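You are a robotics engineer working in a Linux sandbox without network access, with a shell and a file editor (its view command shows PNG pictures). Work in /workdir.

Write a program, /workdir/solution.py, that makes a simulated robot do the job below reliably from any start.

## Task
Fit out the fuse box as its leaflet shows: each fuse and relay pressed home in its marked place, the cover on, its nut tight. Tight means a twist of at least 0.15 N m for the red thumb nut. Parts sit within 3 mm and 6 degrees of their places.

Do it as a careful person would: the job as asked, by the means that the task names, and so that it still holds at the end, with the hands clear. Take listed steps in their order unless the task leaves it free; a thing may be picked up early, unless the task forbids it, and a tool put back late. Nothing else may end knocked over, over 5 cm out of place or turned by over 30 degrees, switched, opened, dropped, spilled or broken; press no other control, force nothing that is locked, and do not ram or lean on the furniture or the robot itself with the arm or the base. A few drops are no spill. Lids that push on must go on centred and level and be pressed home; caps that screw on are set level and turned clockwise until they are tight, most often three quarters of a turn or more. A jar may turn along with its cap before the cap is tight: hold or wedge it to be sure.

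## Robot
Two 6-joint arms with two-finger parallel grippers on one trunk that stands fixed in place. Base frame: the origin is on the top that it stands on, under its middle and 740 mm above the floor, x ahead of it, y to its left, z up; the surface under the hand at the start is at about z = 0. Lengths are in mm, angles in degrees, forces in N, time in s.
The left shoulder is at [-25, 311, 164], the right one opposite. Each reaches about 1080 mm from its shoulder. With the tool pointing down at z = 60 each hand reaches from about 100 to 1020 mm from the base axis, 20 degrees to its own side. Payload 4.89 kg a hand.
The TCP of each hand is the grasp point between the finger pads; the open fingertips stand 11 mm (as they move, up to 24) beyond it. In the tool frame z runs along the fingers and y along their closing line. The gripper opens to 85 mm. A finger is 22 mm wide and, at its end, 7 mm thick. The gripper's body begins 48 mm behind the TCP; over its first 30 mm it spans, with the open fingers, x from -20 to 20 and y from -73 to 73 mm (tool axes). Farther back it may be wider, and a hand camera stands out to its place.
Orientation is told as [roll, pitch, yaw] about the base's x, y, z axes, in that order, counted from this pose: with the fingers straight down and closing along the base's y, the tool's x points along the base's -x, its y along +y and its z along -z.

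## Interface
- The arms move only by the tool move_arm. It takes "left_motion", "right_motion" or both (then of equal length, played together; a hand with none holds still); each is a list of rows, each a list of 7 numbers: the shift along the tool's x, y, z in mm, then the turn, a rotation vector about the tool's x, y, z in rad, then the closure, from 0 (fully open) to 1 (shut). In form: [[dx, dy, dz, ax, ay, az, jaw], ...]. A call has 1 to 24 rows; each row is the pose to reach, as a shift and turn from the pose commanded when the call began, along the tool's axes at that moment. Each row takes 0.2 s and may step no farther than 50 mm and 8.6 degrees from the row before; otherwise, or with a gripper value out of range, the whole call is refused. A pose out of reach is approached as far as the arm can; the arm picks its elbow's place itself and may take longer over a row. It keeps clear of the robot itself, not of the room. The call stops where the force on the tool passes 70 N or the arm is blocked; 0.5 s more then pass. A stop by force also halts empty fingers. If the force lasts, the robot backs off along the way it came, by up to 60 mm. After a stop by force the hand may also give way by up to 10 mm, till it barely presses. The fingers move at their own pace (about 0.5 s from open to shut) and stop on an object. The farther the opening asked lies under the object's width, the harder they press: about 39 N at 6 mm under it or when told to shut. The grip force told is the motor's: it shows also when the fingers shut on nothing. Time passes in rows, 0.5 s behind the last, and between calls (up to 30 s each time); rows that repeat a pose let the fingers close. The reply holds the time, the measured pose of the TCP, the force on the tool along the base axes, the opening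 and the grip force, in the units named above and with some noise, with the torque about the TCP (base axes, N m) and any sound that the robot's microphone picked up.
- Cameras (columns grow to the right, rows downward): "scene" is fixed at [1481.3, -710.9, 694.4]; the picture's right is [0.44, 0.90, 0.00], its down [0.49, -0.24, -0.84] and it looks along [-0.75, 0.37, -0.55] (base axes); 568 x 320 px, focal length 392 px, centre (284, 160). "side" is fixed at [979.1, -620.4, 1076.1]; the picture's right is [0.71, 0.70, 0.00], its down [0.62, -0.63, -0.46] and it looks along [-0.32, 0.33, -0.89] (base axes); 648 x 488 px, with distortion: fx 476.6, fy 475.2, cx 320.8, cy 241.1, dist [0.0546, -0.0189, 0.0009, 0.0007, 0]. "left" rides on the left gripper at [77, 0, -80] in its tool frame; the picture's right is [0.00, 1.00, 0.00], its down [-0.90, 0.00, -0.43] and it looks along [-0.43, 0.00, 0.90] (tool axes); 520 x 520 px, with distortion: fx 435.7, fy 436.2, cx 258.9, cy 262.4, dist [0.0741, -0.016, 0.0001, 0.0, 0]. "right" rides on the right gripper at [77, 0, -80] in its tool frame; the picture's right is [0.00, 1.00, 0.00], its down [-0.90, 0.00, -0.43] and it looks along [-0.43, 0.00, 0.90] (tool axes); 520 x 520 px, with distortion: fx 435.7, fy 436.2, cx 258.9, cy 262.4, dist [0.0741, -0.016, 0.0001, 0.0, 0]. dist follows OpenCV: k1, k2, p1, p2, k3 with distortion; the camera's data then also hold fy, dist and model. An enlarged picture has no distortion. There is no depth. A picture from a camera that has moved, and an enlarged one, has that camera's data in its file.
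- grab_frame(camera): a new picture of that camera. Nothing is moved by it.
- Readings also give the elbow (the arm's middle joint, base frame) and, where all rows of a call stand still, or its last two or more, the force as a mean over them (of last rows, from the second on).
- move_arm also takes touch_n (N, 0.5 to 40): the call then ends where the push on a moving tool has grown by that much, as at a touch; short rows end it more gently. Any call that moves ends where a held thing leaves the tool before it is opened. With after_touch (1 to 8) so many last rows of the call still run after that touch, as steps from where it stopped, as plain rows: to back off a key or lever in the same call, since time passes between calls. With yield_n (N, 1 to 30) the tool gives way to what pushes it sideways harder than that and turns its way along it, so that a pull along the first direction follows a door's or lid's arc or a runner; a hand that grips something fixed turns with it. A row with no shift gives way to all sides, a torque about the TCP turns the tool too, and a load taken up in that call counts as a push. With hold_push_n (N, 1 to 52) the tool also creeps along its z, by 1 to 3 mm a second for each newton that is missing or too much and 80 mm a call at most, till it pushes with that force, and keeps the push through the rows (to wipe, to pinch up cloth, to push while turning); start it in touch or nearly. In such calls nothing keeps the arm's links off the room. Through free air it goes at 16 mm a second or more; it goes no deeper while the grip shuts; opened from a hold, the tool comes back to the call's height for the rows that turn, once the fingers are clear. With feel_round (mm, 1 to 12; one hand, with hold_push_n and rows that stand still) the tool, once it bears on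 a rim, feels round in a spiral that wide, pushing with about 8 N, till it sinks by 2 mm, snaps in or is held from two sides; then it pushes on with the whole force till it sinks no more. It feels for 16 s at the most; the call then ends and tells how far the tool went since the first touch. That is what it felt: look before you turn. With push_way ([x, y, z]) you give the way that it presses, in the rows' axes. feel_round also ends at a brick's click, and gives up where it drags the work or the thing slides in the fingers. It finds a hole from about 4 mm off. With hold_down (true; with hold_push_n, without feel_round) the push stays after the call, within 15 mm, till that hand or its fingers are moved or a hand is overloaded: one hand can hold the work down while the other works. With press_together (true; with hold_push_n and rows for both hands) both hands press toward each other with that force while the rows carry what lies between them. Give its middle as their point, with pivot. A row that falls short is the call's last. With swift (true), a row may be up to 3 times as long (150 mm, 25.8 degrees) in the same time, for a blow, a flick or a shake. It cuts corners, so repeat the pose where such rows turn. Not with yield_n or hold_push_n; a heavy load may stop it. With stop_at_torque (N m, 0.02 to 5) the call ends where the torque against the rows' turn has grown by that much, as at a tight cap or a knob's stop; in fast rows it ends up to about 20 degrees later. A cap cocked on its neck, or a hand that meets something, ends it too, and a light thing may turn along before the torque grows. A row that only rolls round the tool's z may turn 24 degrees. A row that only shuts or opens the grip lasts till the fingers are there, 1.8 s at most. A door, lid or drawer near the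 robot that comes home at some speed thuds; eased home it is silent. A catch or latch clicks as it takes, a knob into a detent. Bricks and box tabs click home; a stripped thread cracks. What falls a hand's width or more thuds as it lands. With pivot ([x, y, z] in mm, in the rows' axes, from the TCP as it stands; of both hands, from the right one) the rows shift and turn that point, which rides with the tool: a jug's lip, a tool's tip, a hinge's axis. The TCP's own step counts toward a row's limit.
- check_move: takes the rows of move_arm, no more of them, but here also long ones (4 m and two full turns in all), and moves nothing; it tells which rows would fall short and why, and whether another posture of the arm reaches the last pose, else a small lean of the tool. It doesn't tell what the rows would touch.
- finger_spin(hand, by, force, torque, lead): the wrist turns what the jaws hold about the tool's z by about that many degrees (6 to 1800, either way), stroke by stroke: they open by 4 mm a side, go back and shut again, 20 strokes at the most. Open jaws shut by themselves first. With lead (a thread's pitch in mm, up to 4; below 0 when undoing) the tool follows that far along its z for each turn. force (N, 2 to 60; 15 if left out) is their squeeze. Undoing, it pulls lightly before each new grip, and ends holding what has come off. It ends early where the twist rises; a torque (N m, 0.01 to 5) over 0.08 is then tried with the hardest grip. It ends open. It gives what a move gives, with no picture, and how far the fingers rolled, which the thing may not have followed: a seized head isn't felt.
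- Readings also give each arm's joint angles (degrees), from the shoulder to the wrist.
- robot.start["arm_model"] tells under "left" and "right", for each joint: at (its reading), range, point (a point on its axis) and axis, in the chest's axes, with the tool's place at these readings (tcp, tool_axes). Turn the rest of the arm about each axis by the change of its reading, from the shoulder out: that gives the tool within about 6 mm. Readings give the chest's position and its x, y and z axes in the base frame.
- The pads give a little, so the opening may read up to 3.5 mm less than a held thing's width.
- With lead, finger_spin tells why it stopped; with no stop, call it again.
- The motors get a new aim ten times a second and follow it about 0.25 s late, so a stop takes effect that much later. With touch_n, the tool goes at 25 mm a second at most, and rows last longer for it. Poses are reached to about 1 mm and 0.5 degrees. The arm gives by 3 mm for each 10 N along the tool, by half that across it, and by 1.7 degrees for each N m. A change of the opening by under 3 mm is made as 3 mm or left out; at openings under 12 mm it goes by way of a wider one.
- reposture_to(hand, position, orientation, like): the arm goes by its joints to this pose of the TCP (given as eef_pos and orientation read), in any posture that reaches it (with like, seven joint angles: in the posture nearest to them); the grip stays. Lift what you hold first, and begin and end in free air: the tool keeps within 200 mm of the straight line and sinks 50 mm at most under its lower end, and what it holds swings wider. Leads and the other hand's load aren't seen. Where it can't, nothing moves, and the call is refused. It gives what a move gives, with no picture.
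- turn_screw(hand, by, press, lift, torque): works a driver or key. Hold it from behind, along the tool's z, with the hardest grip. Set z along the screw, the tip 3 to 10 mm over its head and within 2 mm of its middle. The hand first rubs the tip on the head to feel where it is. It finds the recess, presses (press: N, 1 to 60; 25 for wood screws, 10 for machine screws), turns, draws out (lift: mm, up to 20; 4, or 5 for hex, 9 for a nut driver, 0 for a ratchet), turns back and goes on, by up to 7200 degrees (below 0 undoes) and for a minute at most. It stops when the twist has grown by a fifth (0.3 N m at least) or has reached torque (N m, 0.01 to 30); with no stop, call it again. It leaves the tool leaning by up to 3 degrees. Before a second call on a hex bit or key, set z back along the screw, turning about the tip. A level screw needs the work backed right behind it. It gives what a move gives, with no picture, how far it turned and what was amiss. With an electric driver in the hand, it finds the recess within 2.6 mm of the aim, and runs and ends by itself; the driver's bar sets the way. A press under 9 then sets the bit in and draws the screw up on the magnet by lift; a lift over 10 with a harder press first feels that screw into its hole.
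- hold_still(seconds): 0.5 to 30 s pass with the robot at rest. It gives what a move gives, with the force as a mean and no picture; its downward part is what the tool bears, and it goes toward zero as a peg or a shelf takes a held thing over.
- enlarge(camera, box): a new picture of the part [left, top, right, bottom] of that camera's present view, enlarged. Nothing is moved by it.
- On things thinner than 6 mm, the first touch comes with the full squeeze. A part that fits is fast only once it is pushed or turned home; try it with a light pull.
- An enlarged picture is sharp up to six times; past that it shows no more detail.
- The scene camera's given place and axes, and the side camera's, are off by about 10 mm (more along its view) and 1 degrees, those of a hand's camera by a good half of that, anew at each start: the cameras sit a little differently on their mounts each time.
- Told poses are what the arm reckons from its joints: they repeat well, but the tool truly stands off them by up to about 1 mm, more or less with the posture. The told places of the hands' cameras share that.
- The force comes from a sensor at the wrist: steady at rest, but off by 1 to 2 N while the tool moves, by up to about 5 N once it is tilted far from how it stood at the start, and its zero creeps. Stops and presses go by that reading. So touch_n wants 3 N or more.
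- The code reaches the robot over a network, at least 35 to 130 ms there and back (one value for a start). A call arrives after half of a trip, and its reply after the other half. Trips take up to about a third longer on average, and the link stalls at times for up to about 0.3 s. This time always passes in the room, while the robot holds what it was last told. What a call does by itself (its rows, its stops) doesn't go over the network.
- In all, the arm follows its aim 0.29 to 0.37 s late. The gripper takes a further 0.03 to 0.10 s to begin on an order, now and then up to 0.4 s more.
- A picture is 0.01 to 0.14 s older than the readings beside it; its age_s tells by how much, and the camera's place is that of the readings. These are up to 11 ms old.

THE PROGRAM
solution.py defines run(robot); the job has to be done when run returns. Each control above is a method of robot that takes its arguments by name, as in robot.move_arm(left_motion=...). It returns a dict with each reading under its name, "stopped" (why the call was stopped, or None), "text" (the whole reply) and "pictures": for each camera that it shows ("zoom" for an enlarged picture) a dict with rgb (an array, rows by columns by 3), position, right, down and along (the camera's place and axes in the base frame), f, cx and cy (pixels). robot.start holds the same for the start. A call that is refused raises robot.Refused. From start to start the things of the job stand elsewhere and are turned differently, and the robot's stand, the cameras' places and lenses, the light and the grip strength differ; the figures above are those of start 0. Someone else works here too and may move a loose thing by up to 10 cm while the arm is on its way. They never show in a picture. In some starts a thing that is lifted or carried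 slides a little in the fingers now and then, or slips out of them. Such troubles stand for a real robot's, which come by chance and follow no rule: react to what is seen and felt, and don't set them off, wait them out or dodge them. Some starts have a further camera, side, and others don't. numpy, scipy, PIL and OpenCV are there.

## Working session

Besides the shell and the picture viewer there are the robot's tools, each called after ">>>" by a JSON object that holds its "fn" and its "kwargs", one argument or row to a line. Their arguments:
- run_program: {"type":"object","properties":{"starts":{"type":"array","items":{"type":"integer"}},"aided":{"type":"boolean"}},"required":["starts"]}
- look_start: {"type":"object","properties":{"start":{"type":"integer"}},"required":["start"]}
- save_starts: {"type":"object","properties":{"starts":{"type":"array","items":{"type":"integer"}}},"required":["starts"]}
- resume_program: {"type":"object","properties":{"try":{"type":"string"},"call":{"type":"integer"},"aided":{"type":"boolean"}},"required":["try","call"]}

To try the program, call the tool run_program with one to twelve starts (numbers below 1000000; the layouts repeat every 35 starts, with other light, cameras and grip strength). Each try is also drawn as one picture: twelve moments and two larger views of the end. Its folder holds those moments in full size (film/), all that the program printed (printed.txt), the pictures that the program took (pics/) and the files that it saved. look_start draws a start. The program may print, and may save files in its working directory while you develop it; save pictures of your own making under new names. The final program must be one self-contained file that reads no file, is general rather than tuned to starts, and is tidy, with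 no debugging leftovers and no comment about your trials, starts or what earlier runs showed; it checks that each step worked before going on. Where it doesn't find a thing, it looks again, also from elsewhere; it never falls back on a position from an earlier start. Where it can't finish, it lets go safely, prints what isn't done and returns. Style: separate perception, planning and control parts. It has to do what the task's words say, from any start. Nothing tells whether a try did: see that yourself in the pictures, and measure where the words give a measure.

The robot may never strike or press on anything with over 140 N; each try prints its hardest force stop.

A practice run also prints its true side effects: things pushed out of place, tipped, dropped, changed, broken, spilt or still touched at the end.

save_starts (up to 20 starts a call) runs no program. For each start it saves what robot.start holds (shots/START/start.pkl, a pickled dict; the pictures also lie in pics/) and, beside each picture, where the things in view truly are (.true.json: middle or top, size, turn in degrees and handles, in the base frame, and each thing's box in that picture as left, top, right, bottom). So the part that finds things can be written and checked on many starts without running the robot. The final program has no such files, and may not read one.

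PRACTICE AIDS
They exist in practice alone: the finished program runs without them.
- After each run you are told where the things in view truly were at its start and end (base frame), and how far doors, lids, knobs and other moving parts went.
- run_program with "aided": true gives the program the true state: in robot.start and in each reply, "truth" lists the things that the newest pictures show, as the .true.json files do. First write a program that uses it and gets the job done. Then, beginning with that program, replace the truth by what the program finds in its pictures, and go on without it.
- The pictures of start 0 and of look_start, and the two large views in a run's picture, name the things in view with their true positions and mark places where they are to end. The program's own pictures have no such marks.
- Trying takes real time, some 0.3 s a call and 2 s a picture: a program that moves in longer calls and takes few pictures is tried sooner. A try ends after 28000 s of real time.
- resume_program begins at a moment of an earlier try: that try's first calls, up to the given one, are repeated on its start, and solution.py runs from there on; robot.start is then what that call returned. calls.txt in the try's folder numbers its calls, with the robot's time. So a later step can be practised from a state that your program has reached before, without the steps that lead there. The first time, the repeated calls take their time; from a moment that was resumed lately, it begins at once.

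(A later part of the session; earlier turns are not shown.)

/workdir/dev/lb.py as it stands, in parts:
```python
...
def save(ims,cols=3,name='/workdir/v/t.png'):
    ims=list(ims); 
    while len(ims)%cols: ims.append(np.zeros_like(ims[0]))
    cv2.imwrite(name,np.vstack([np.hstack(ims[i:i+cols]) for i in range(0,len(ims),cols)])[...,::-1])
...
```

```bash
cd /workdir && cat src/j_handling.py src/k_scout.py src/i_control.py
```

```text
# ======================================================================
# Control: handling the parts, guided by touch
# ======================================================================
# A target is the tool's pose with the part in its place. A part may have sagged
# in the fingers, so heights are judged with that much allowance.

SAG = 6.0
NUT_TORQUE = 0.25                 # N m; the task asks for 0.15 at least


def approach(arm, target, height, tolerance=0.4):
    """Comes down to that height over the target, feeling the way, and lines up with it."""
    drop = arm.aim[2, 3] - target[2, 3] - height
    if drop > 1:
        arm.travel([glide(arm.aim, raised(target, height + drop))])
        if arm.lower(drop, careful=0, touch=6.0):
            raise Setback("something is in the way")
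    arm.settle(raised(target, height), tolerance)


def touch_down(arm, target, height, tolerance=0.4):
    """Comes down on the target from that height until the hand or the part bears; gives the height at which it does."""
    approach(arm, target, height, tolerance)
    if not arm.lower(height + 9):
        raise Setback("there is nothing under it")
    return arm.height_over(target)


def close_on(arm, hold, frame):
    """Goes down round the part and shuts the fingers on it."""
    grasp = frame @ hold.tool
    arm.settle(raised(grasp, PICK_HOVER / 2), 0.7)
    touched = arm.lower(PICK_HOVER / 2, careful=10)
    if arm.height_over(grasp) > 3:
        raise Setback("the fingers met something on the way down")
    if touched:
        arm.shift(1.2 * Z)
    arm.grip(0)
    if abs(arm.gap - hold.width) > 3.5:
        arm.grip(hold.width + PLAY)
        raise Setback("the fingers didn't close on it")
    arm.hold = hold._replace(tool=hold.tool @ pose((inv(grasp) @ arm.tool)[:3, 3] * (1, 0, 1)))


def lift_off(arm):
    if arm.shift(15 * Z, step=5, touch_n=12):
        arm.let_go()
        raise Slip("it is stuck")


def slide_over(arm, target, shift):
    """Draws a part over the table under the shut fingertips."""
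    touch_down(arm, target, 15, 1.0)
    path = [arm.aim] * 3 + [pose(share * shift) @ arm.aim for share in spread(0, 1, 4 / norm(shift))]
    arm.press(5, path + path[-1:])


def set_down(arm, target):
    touch_down(arm, target, SAG + 3, 0.8)
    arm.shift(0.8 * Z)


def stand_up(arm, target, along, sagging):
    """Sets a fuse's blades into a slot that runs `along`, feeling for it mostly the way the fuse may have sagged."""
    across = np.cross(Z, along) * np.copysign(1, np.cross(Z, along) @ sagging)
    for offset in (0 * Z, 1.5 * across, -1.5 * across, 3 * sagging, 4.5 * sagging,
                   2 * along, -2 * along, 6 * sagging, -3 * across):
        if touch_down(arm, pose(-offset * (1, 1, 0)) @ target, BLADE_LENGTH + SAG, 0.5) < SAG + 1.5:
            arm.shift(0.8 * Z)
            return
    raise Setback("its blades didn't find the stand's slot")


def plug_in(arm, target):
    """Pushes a fuse or a relay into its slots; tells whether it snapped home."""
    arm.listen()
    first = touch_down(arm, target, BLADE_LENGTH + SAG + 2)
    arm.press(26, feel_round=4)
    last = arm.height_over(target)
    if "snap" in arm.listen() and last < SAG + 1:
        return True
    if last > max(first - 5, 3):
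        raise Setback("its blades didn't find their slots")
    return False


def press_home(arm, target):
    """Presses on the head of a fuse or a relay that stands in its slots."""
    touch_down(arm, target, BLADE_LENGTH + 3, 0.8)
    arm.press(35)
    if abs(arm.height_over(target)) > 2.5:
        raise Setback("it doesn't go home")


def close_cover(arm, target):
    """Lets the cover down over the stud and round the deck, and presses it home."""
    def bears_high():
        return arm.height_over(target) > SAG + 4

    touch_down(arm, target, STUD_TOP - COVER_TOP + SAG + 4)
    if bears_high():
        arm.press(12, feel_round=4)
    if not bears_high():
        arm.press(20)
    if bears_high():
        raise Setback("it didn't go down over the block")


def set_nut(arm, target):
    """Sets the nut over the stud's end, where it rests on the thread."""
    touch_down(arm, target, NUT_TURNS * THREAD_PITCH + SAG + 9)
    if "sank" not in arm.press(6, feel_round=3) and abs(arm.height_over(target) - NUT_TURNS * THREAD_PITCH) > 2:
        raise Setback("it didn't go over the stud")


def run_down(arm, target):
    """Turns the nut until it holds against the torque, and does so again for a fresh grip.
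    Gives the angle turned, and what is amiss if it doesn't hold."""
    turned, held = 0.0, False
    approach(arm, target, 0)
    for _ in range(7):
        arm.rise_to(target[2, 3])         # the fingers follow the thread, but mustn't get down to the cover's knob
        rolled, stopped = arm.spin(720, NUT_TORQUE)
        turned += rolled
        if stopped and "rose to the torque" not in stopped:
            return turned, stopped
        if stopped and held and rolled < 20:
            return turned, ""
        held = bool(stopped)
    return turned, "it doesn't come tight"
# ======================================================================
# Control: looking about
# ======================================================================

WORK_AREA = ((200, -650), (1250, 100))
LOOKOUT_HEIGHT = 330.0
LOOKOUTS = [((560, -400, 330), (0, 25, 0)), ((740, -400, 310), (0, 15, 0)), ((850, -400, 290), (0, 0, 0)),
            ((830, -280, 310), (0, 0, -30)), ((720, -270, 320), (0, 12, 0)), ((560, -270, 330), (0, 20, 20)),
            ((560, -330, 340), (0, -15, 90)), ((740, -330, 330), (0, 0, 90)), ((860, -330, 320), (0, -10, 70))]


class Scout:
    """Takes the hand camera to where it can see things, and keeps the bench up to date."""

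    def __init__(self, arm, bench):
        self.arm, self.bench = arm, bench
        self.disputed = set()         # things that the last look didn't show where expected

    def go(self, target):
        """Takes the hand to a pose by a free route; tells whether it got there."""
        arm = self.arm
        legs = Room(self.bench.solids()).route(arm.aim, target, max(arm.gap, arm.opening), arm.load)
        return legs is not None and arm.travel(legs)

    def overview(self, number=0):
        """Pictures of the whole work area from high up; each round is taken from somewhat different places."""
        views = []
        for place, angles in LOOKOUTS:
            lookout = within_reach(tool_pose(place, np.add(angles, (0, 0, (0, 35, -35)[number % 3]))))
            if self.arm.travel([glide(self.arm.aim, lookout)]) if self.bench.outline is None else self.go(lookout):
                views.append(self.arm.picture())
        return views

    def look_at(self, point, distance, count=2):
        """Pictures of a point from different sides."""
        arm, views = self.arm, []
        if not arm.hold:
            arm.opening = FULL_GAP
        tools, eyes, costs = look_poses(Room(self.bench.solids()), point, distance, max(arm.gap, arm.opening), arm.load)
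        while len(views) < count and np.isfinite(costs).any():
            best = np.argmin(costs + wrist_travel(arm.aim, tools) / 100)
            costs[best] = np.inf
            if self.go(tools[best]):
                views.append(arm.picture())
                costs += 3 * ramp(angle_between(unit(eyes - point), unit(eyes[best] - point)), 40, 10)
        return views

    def survey(self):
        """Finds the fixtures, the obstacles and the parts."""
        arm, bench, views = self.arm, self.bench, []
        arm.rise_to(LOOKOUT_HEIGHT)
        for number in range(3):
            views += self.overview(number)
            block = find_block(views, arm.camera)
            stand = None if block is None else find_stand(views)
            if stand is not None:
                break
        else:
            raise Setback("the fuse block or the stand is nowhere to be seen")
        bench.fixtures = {"block": block, "stand": stand}
        table = TableMap(views, WORK_AREA)
        bench.outline = table.outline()
        bench.scenery = [solid for frame in table.easels(bench.solids()[1:], SHOULDER) for solid in EASEL.at(frame)]
        bench.scenery.append(FAR_SIDE)
        bench.places = {name: sighting.frame for name, sighting in find_parts(PARTS, views, bench, WORK_AREA).items()}
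        bench.scenery += table.clutter(bench.solids()[1:])
        for part in PARTS:
            if part.name not in bench.places:
                self.search(part)

    # ---- the block and the stand

    def locate(self, fixture):
        """Finds a fixture afresh, first from nearby, then from high up; gives the pictures."""
        bench, views = self.bench, []
        for number in range(4):
            last = bench.fixtures[fixture]
            views += self.overview(number - 1) if number else self.look_at(self.ground_under(last[:3, 3]), 280)
            if not views:
                continue
            frame = refind_stand(views, last) if fixture == "stand" else refind_block(views, last, bench.seated)
            if frame is not None:
                bench.fixtures[fixture] = frame
                bench.doubted.discard(fixture)
                return views
        raise Setback(f"the {fixture} is nowhere to be seen")

    def check(self, fixture):
        """Looks whether a fixture's slots are where expected, as far as they can be seen from where the hand is."""
        bench = self.bench
        frame, pattern = bench.fixtures[fixture], STAND_SLOTS if fixture == "stand" else free_slots(bench.seated)
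        if len(pattern.points) < 4:
            return True
        view = self.arm.picture()
        due = slots_in_sight(view, pattern, frame, bench.solids())
        match = match_pattern(view, pattern, frame)
        count = len(match.points) if match and drift(match, frame) < 5 else 0
        if count >= 6:
            bench.fixtures[fixture] = locate_pattern([match])
        return self.accept(fixture, due < 4 or count >= due / 2)

    def review(self, parts):
        """Looks the block over; a part that isn't plainly home counts as merely standing in its place."""
        bench = self.bench
        views = self.locate("block")
        for part in [part for part in parts if part in bench.seated]:
            seat = bench.fixtures["block"] @ part.seat
            if not is_home(part, seat, views, bench.solids(part)[1:]):
                bench.seated.remove(part)
                bench.places[part.name] = seat

    def accept(self, name, seen):
        """A thing that isn't seen has to be searched for; once a search bears it out, a poor look doesn't count."""
        accepted = seen or name in self.disputed
        self.disputed = self.disputed - {name} if accepted else self.disputed | {name}
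        return accepted

    # ---- the loose parts

    def confirm(self, part):
        """Looks at the part from where the hand is and brings its pose up to date; tells whether it is still there."""
        expected = self.bench.places[part.name]
        sighting = refit_part(part, expected, self.arm.picture(), self.bench.solids(part)[1:])
        distance, angle = difference(expected @ part.shape.body.frame, sighting.frame @ part.shape.body.frame)
        seen = sighting.rating > least_rating(part) and distance < 6 and angle < 15
        if seen:
            self.bench.places[part.name] = sighting.frame
        return self.accept(part.name, seen)

    def search(self, part, near=None):
        """Looks for a part, first round where it last was, then all over the table; tells whether it was found."""
        views = []
        if near is not None:
            if self.inspect(part, near):
                return True
            views += self.look_at(self.ground_under(near), 380)
            if views and self.follow_up(part, views, (near[:2] - 170, near[:2] + 170)):
                return True
        for number in range(3):
            views += self.overview(number)
            if number == 2:           # with nothing better found, what was doubted gets another chance
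                self.bench.empty_grips.clear()
            if views and self.follow_up(part, views, WORK_AREA):
                return True
        return False

    def follow_up(self, part, views, region):
        """Takes a close look at each thing in the pictures that could be the part."""
        stand = refind_stand(views, self.bench.fixtures["stand"])
        if stand is not None and difference(stand, self.bench.fixtures["stand"])[0] > 4:
            self.bench.fixtures["stand"] = stand
        return any(self.inspect(part, part.shape.middle_at(sighting.frame))
                   for sighting in sightings_of(part, views, self.bench, region)[:3]
                   if sighting.rating > least_rating(part) - 0.2)

    def inspect(self, part, point):
        """Looks closely for the part round a point."""
        views = self.look_at(self.ground_under(point), 300 if part is LID else 230, 3)
        missing = [other for other in PARTS if other not in self.bench.seated and other.name not in self.bench.places]
        region = point[:2] - 60, point[:2] + 60
        sighting = find_parts(missing, views, self.bench, region).get(part.name) if views else None
        if sighting:
            self.bench.places[part.name] = sighting.frame
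        return sighting is not None

    def ground_under(self, point):
        return np.array([*point[:2], min(Solids(self.bench.solids()).height(point[None])[0], STUD_TOP)])
# ======================================================================
# Control: moving the right hand
# ======================================================================

ROWS_A_CALL = 22
LEFT_PARKING = (390, 240, 440)
GIVE = 0.3                        # mm by which the arm yields to each newton


class Setback(Exception):
    """A step didn't go as planned; the job goes on from a fresh look."""


class Slip(Setback):
    """The part that was held is gone."""


class Arm:
    """The right arm, its gripper and its camera."""

    def __init__(self, robot):
        self.robot, self.reply, self.camera = robot, robot.start, Camera()
        self.aim = self.tool          # the pose last commanded
        self.opening = FULL_GAP       # the opening last commanded
        self.hold = None              # how a part is held, if one is
        self.heard = ""               # sounds since the last listen()

    @property
    def tool(self):
        return tool_pose(self.reply["right_eef_pos"], self.reply["right_orientation"])

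    @property
    def gap(self):
        return self.reply["right_finger_gap"]

    @property
    def time(self):
        return self.reply["t"] - self.robot.start["t"]

    @property
    def load(self):
        return self.hold.load() if self.hold else []

    def height_over(self, target):
        return self.tool[2, 3] - target[2, 3]

    def call(self, control, **arguments):
        try:
            self.reply = control(**arguments)
        except self.robot.Refused as refusal:
            raise Setback(f"a move was refused: {refusal}")
        self.heard += str(self.reply.get("heard") or "")
        return self.reply["stopped"] or ""

    def listen(self):
        heard, self.heard = self.heard, ""
        return heard

    def follow(self, tools, **options):
        """Moves through the poses, a row each; gives the reason if it was stopped."""
        for first in range(0, len(tools), ROWS_A_CALL):
            batch = np.array(tools[first:first + ROWS_A_CALL])
            steps = inv(self.aim) @ batch
            closure = np.full(len(steps), np.clip(1 - self.opening / FULL_GAP, 0, 1))
            rows = np.c_[steps[:, :3, 3], Rotation.from_matrix(steps[:, :3, :3]).as_rotvec(), closure]
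            stopped = self.call(self.robot.move_arm, right_motion=rows.tolist(), **options)
            self.aim = self.tool if stopped or "hold_push_n" in options else batch[-1]
            if self.hold and (abs(self.gap - self.hold.width) > 4 or "left the tool" in stopped):
                self.hold = None
                raise Slip("it slipped out of the fingers")
            if stopped:
                return stopped
        return ""

    def travel(self, legs):
        """Follows the legs of a route through free air, pausing at each corner; tells whether the hand got there."""
        stopped = self.follow([tool for leg in legs for tool in (*leg[1:], leg[-1])])
        if stopped:
            raise Setback(f"the arm was stopped on its way: {stopped}")
        miss, twist = difference(self.aim, self.tool)
        if miss > 1.8 or twist > 1.0:
            self.aim = self.tool
        return miss < 10 and twist < 4

    def shift(self, vector, step=ROW_SHIFT, **options):
        """A straight move from the pose last commanded."""
        shares = spread(0, 1, step / max(norm(vector), 1e-3))[1:, None]
        return self.follow([*(pose(shares * vector) @ self.aim), pose(vector) @ self.aim], **options)

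    def rise_to(self, height):
        """Goes straight up, gently at first, unless the hand is that high already."""
        rise = height - self.aim[2, 3]
        if rise > 1:
            heights = np.r_[spread(0, min(rise, 20), 10), spread(min(rise, 20), rise, 20)][1:]
            stopped = self.follow(pose(np.r_[heights, rise][:, None] * Z) @ self.aim)
            if "left the tool" in stopped:        # of a part that has been given up already
                self.rise_to(height)
            elif stopped:
                raise Setback(f"the hand couldn't go up: {stopped}")

    def settle(self, target, tolerance=0.4):
        """Brings the TCP exactly to a pose close by. Short hops free the joints, which stick a little."""
        if not self.travel([glide(self.aim, target)]):
            raise Setback("the place is out of reach")
        for number in range(4):
            error = (self.tool - target)[:3, 3]
            if norm(error * (1, 1, 0.5)) < tolerance:
                break
            if number:
                self.aim = pose(0.7 * error) @ self.aim
            self.follow([pose((2, 2, 3)) @ target, target, target])

    def lower(self, depth, careful=np.inf, touch=4.0):
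        """Goes down by `depth`, slowly over the last part, until something is touched; tells whether it was."""
        brisk = max(depth - careful, 0)
        drops = np.r_[spread(0, brisk, 5.0)[1:], spread(brisk, depth, 1.5)[1:], depth]
        return bool(self.follow(pose(-drops[:, None] * Z) @ self.aim, touch_n=touch))

    def press(self, force, path=None, **options):
        """Presses straight down with a steady force, at rest or along a path, and eases off; gives what was felt."""
        rows = [self.aim] * 8 if path is None else path
        felt = self.follow(rows, hold_push_n=force, push_way=(-self.aim[2, :3]).tolist(), **options)
        push = self.reply["right_wrist_force"][2]
        if push > 6:
            self.shift(GIVE * (push - 3) * Z, step=3)
            self.aim = self.tool
        return felt

    def grip(self, opening):
        self.opening = opening
        self.follow([self.aim] * 2)

    def let_go(self):
        self.hold = None
        self.grip(min(self.gap + PLAY, FULL_GAP))

    def spin(self, angle, torque):
        """Turns a nut stroke by stroke, following its thread; gives how far the fingers rolled and why they stopped."""
        stopped = self.call(self.robot.finger_spin, hand="right", by=angle, force=20, torque=torque,
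                            lead=float(np.copysign(THREAD_PITCH, angle)))
        self.aim, self.opening = self.tool, self.gap
        return np.copysign(self.reply.get("fingers rolled", 0), angle), stopped

    def picture(self):
        picture = self.robot.grab_frame(camera="right")["pictures"]["right"]
        return View(picture, self.tool, self.gap, self.camera, self.load)

    def park_left_hand(self):
        """Lifts the left hand and takes it aside, out of the right arm's way."""
        start = tool_pose(self.reply["left_eef_pos"], self.reply["left_orientation"])
        corners = np.array([start[:3, 3], (*start[:2, 3], LEFT_PARKING[2]), LEFT_PARKING])
        legs = [np.linspace(a, b, int(norm(b - a) / 40) + 2)[1:] for a, b in zip(corners, corners[1:])]
        shifts = apply(inv(start), np.concatenate(legs))
        self.call(self.robot.move_arm, left_motion=np.c_[shifts, np.zeros((len(shifts), 4))].tolist())
```

```bash
cd /workdir && cat runs/033_start129/pics/034_right.json | head -c 700; echo; sed -n 175,220p src/b_shapes.py; cat > dev/order.py <<'E'
import glob,json,sys,os
import numpy as np
from PIL import Image, ImageDraw
def sheet(d,out,w=130,cols=12):
    fs=sorted(glob.glob(d+'/pics/*_right.png'))
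    rows=(len(fs)+cols-1)//cols
    im=Image.new('RGB',(cols*w,rows*w))
    for i,f in enumerate(fs):
        t=Image.open(f).convert('RGB').resize((w,w),Image.LANCZOS)
        ImageDraw.Draw(t).text((2,2),os.path.basename(f)[:3],fill=(255,255,0))
        im.paste(t,(i%cols*w,i//cols*w))
    im.save(out); return len(fs)
for d in sorted(glob.glob('runs/%s*'%sys.argv[1])):
    print(d,sheet(d,'/tmp/sheet_%s.png'%d.split('start')[1]))
E
python3 dev/order.py 033
```

```text
{"position": [624.1, -416.3, 138.0], "right": [-1.0, 0.0053, 0.0029], "down": [0.006, 0.7438, 0.6684], "along": [0.0014, 0.6684, -0.7438], "f": 435.7, "cx": 258.9, "cy": 262.4, "fy": 436.2, "dist": [0.0741, -0.016, 0.0001, 0.0, 0], "model": "radial", "age_s": 0.045}
                                  for dx in (-8.5, 8.5) for dy in (-8, 8)]), 9.2, 2.4, 90.0)
STAND_SLOTS = Pattern(lattice([26.5], [-100, -60, -20, 20, 60, 100], [STAND_TOP]), 27.0, 3.8, 0.0)
STAND_POCKETS = lattice([-28], [-45, 45], [STAND_TOP])

# A part's frame: z from the blades' roots to the head, y along the width of the blades.
# Its seat is that frame when it is home, in the block's frame.
Part = namedtuple("Part", "name kind shape seat")
FUSES = [Part(f"{name} fuse", "fuse", fuse_shape("pale" if name == "white" else name), pose((x, FUSE_Y, DECK_TOP)))
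         for name, x in zip(("yellow", "green", "orange", "red", "blue", "white"), FUSE_X)]
RELAYS = [Part(f"{name} relay", "relay", relay_shape(stuff), pose((x, RELAY_Y, DECK_TOP)))
          for name, stuff, x in zip(("black", "grey"), ("dark", "pale"), RELAY_X)]
LID = Part("cover", "cover", COVER, pose((0, 0, SHOULDER_TOP)))
THUMB_NUT = Part("thumb nut", "nut", NUT, pose((0, 0, KNOB_TOP)))
PARTS = FUSES + RELAYS + [LID, THUMB_NUT]        # in the leaflet's order

# The ways in which each kind of part can rest on a flat top: its axes, and the height of its origin.
LYING, ON_EDGE, ON_HEAD = turn(Y, -90), turn(X, 90), turn(X, 180)
RESTS = {"fuse": [(turn(Y, -88.5), 4.4), (ON_EDGE, 14.5), (ON_HEAD, 22.0)],
         "relay": [(LYING, 14.0), (ON_EDGE, 14.0), (ON_HEAD, 26.0), (np.eye(3), 11.0)],
         "cover": [(np.eye(3), 0.0)],
         "nut": [(ON_EDGE, 13.7), (np.eye(3), 0.0), (ON_HEAD, 15.0)]}
# The poses in which it can stand in the stand's slots, and how far short of home it can stand on the block.
RACKS = {"fuse": pose(STAND_SLOTS.points, turn(Z, 90)), "relay": pose(STAND_POCKETS), "cover": [], "nut": []}
PROUD = {"fuse": [0, 9], "relay": [0, 9], "cover": [0], "nut": [NUT_TURNS * THREAD_PITCH]}

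FULL_GAP = 85.3
CAMERA_PLACE, CAMERA_AXIS = np.array([77.0, 0, -80]), np.array([-0.43, 0, 0.903])     # in the tool's frame
# The edges of one pad that this camera sees while the hand is wide open, by their ends in the tool's frame.
PAD_EDGES = np.array([[(-12.7, 43.0, -22.0), (-12.7, 43.0, 4.0)], [(-8.7, 41.7, 7.8), (5.3, 41.7, 7.8)],
                      [(9.3, 44.5, -22.0), (9.3, 44.5, 5.0)], [(9.3, 49.8, -22.0), (9.3, 49.8, 5.0)],
                      [(9.3, 43.7, 7.6), (9.3, 48.2, 7.6)], [(9.3, 44.7, -30.0), (9.3, 48.2, -30.0)]])


def fingertip(gap):
    """How far the fingertips stand beyond the TCP."""
    return float(np.interp(gap, [0, 13, 30, 43, 60, 85], [23.2, 23.5, 22.7, 21.3, 18.2, 10.5]))


def finger_solids(gap):
    """The fingers and their links in the tool's frame, as far as the hand camera can see them."""
    tip, solids = fingertip(gap), []
    for side in (-1, 1):
        for depth, width, near, far in ((7.5, 22, 0, 38), (10, 22, 4, 38), (12.2, 22, 8, 45), (31, 27, 42, 60)):
            across = sorted(side * (gap / 2 + np.array([0, depth])))
            solids.append(box(around(0, width), across, (tip - far, tip - near)))
    return solids
runs/033_start122 72
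runs/033_start125 61
runs/033_start129 79
runs/033_start130 61
runs/033_start131 51
runs/033_start132 80
runs/033_start133 54
runs/033_start134 81
runs/033_start135 66
runs/033_start136 66
runs/033_start137 58
runs/033_start138 88
```

View /tmp/sheet_138.png

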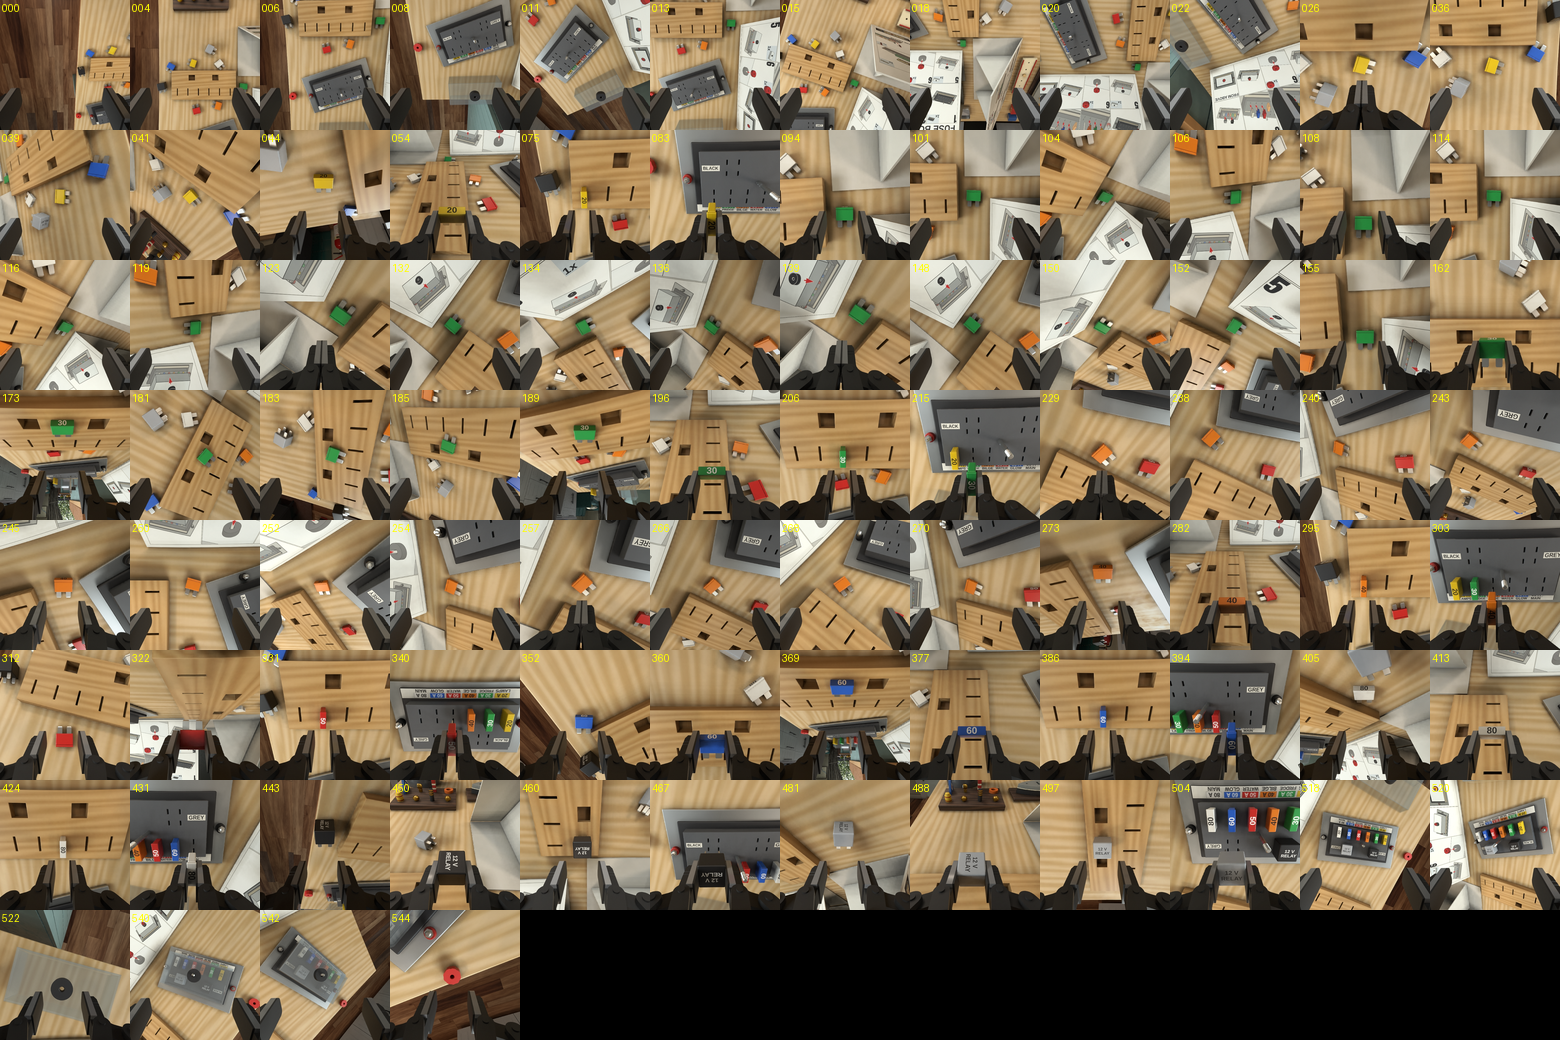

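View /tmp/sheet_129.png

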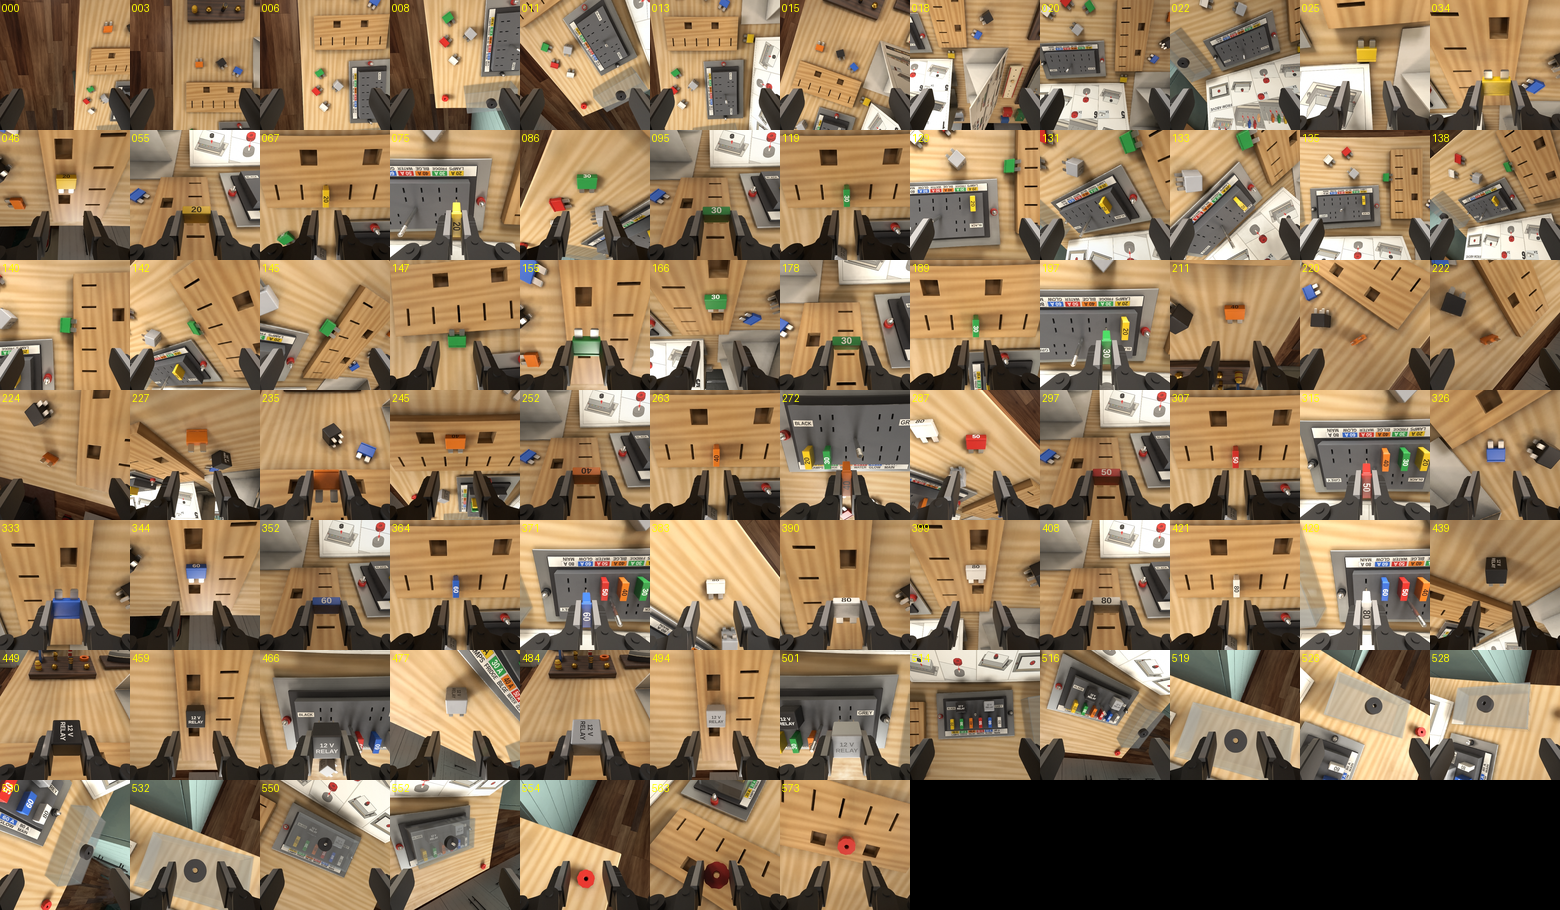

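View /tmp/sheet_134.png

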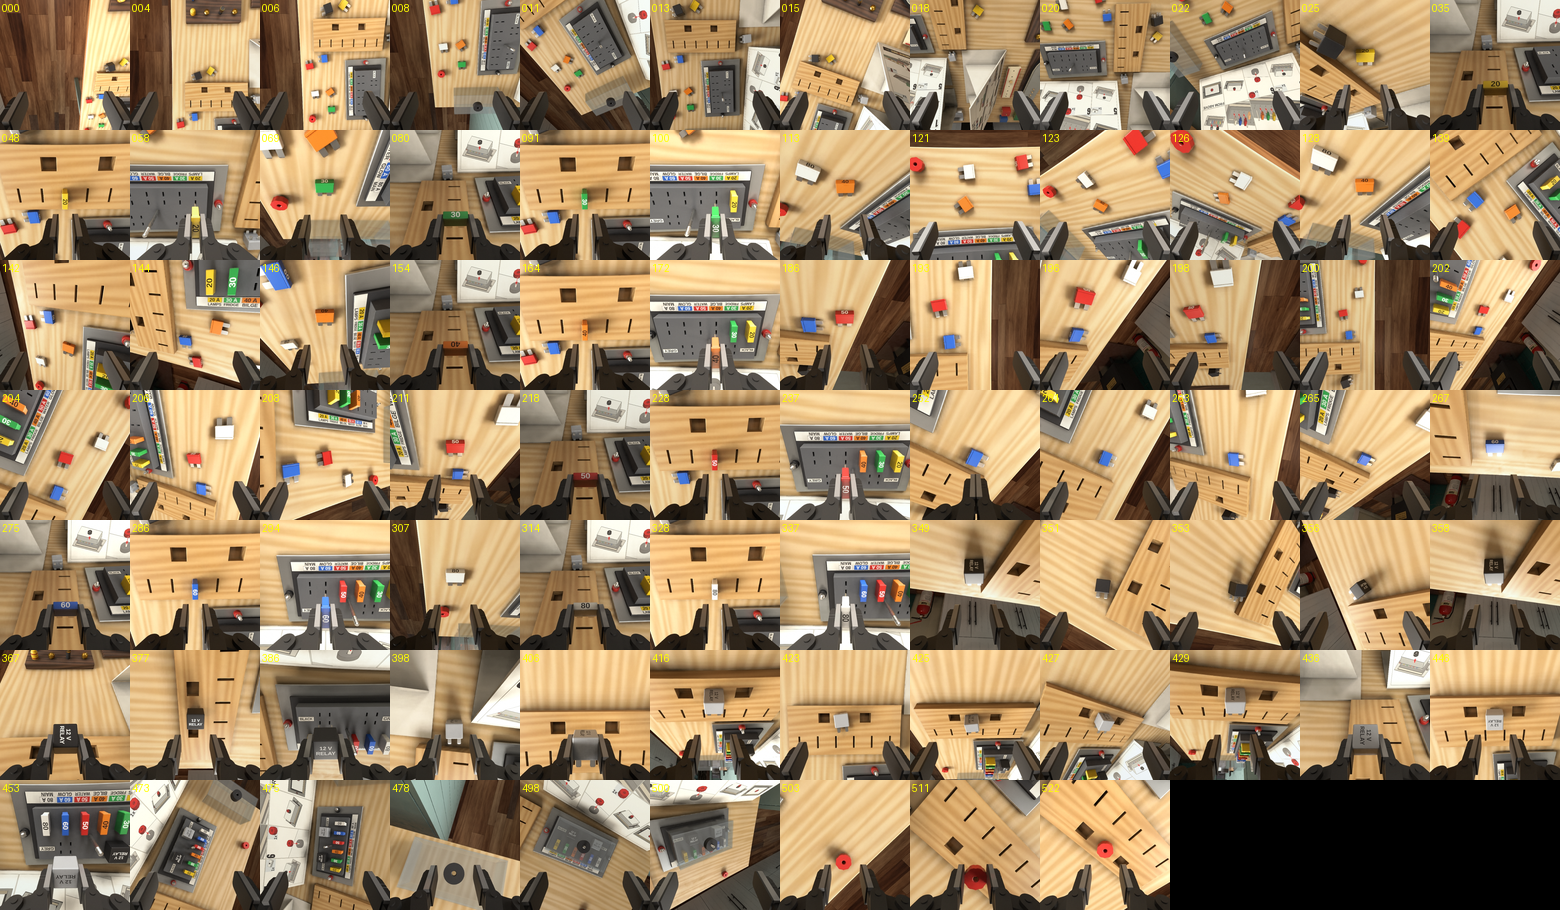

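View /tmp/sheet_132.png

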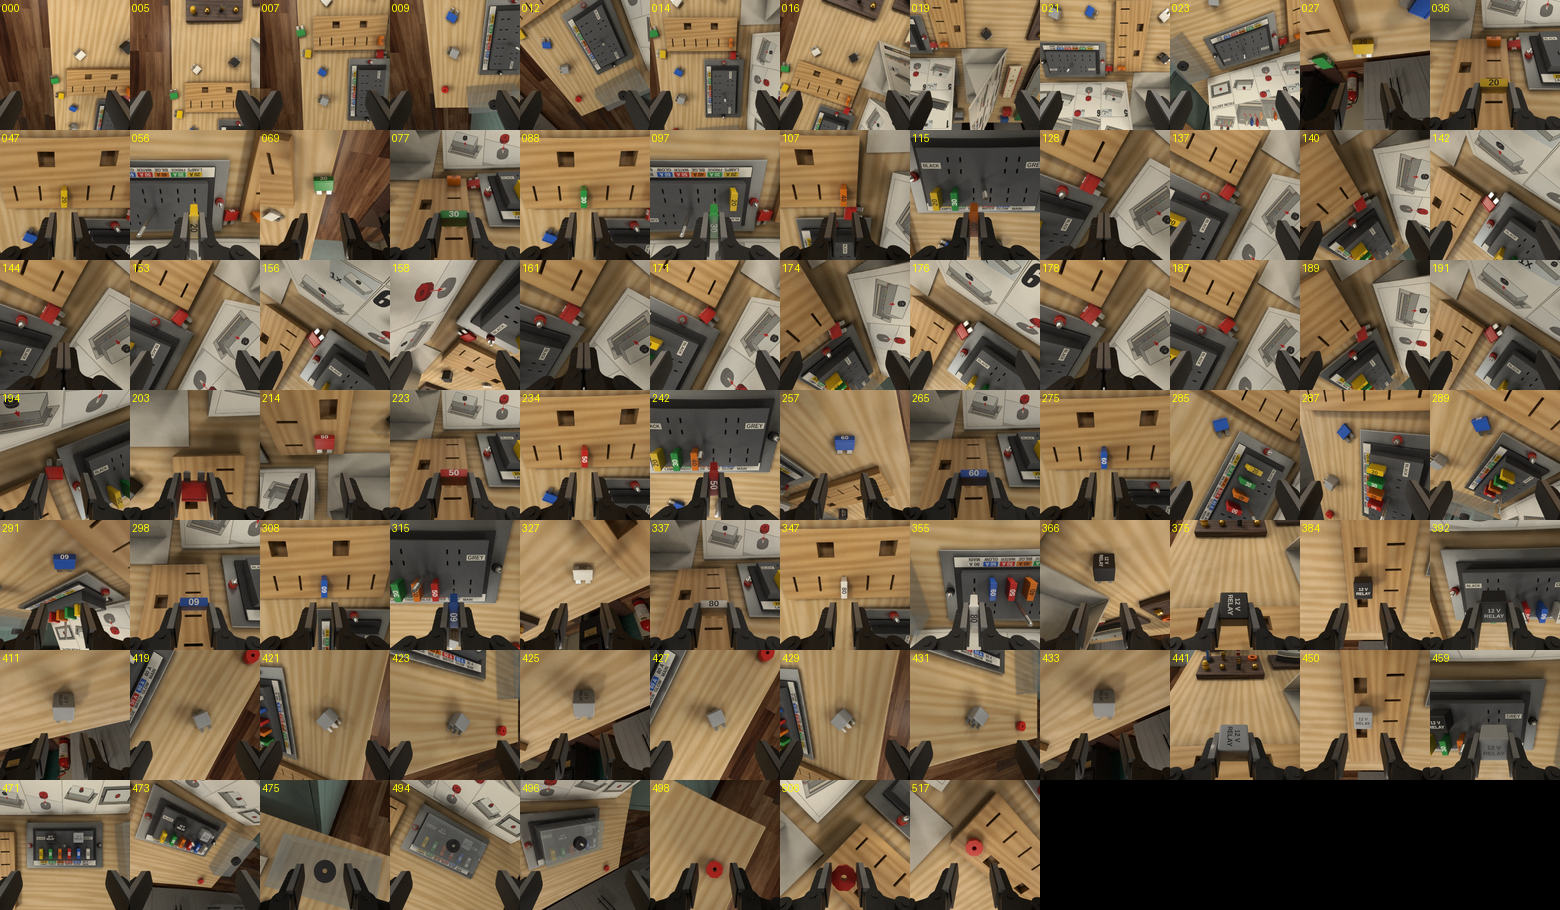

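```bash
cd /workdir && python3 - <<'E'
from PIL import Image
for a,b in ((130,131),(133,135),(136,137),(122,125)):
    A,B=[Image.open(f'/tmp/sheet_{n}.png').crop((0,0,1560,10000)) if 0 else Image.open(f'/tmp/sheet_{n}.png') for n in (a,b)]
    im=Image.new('RGB',(1560,A.height+B.height+10),(255,255,255)); im.paste(A,(0,0)); im.paste(B,(0,A.height+10)); im.save(f'/tmp/pair_{a}.png')
E
```

```text
(no output)
```

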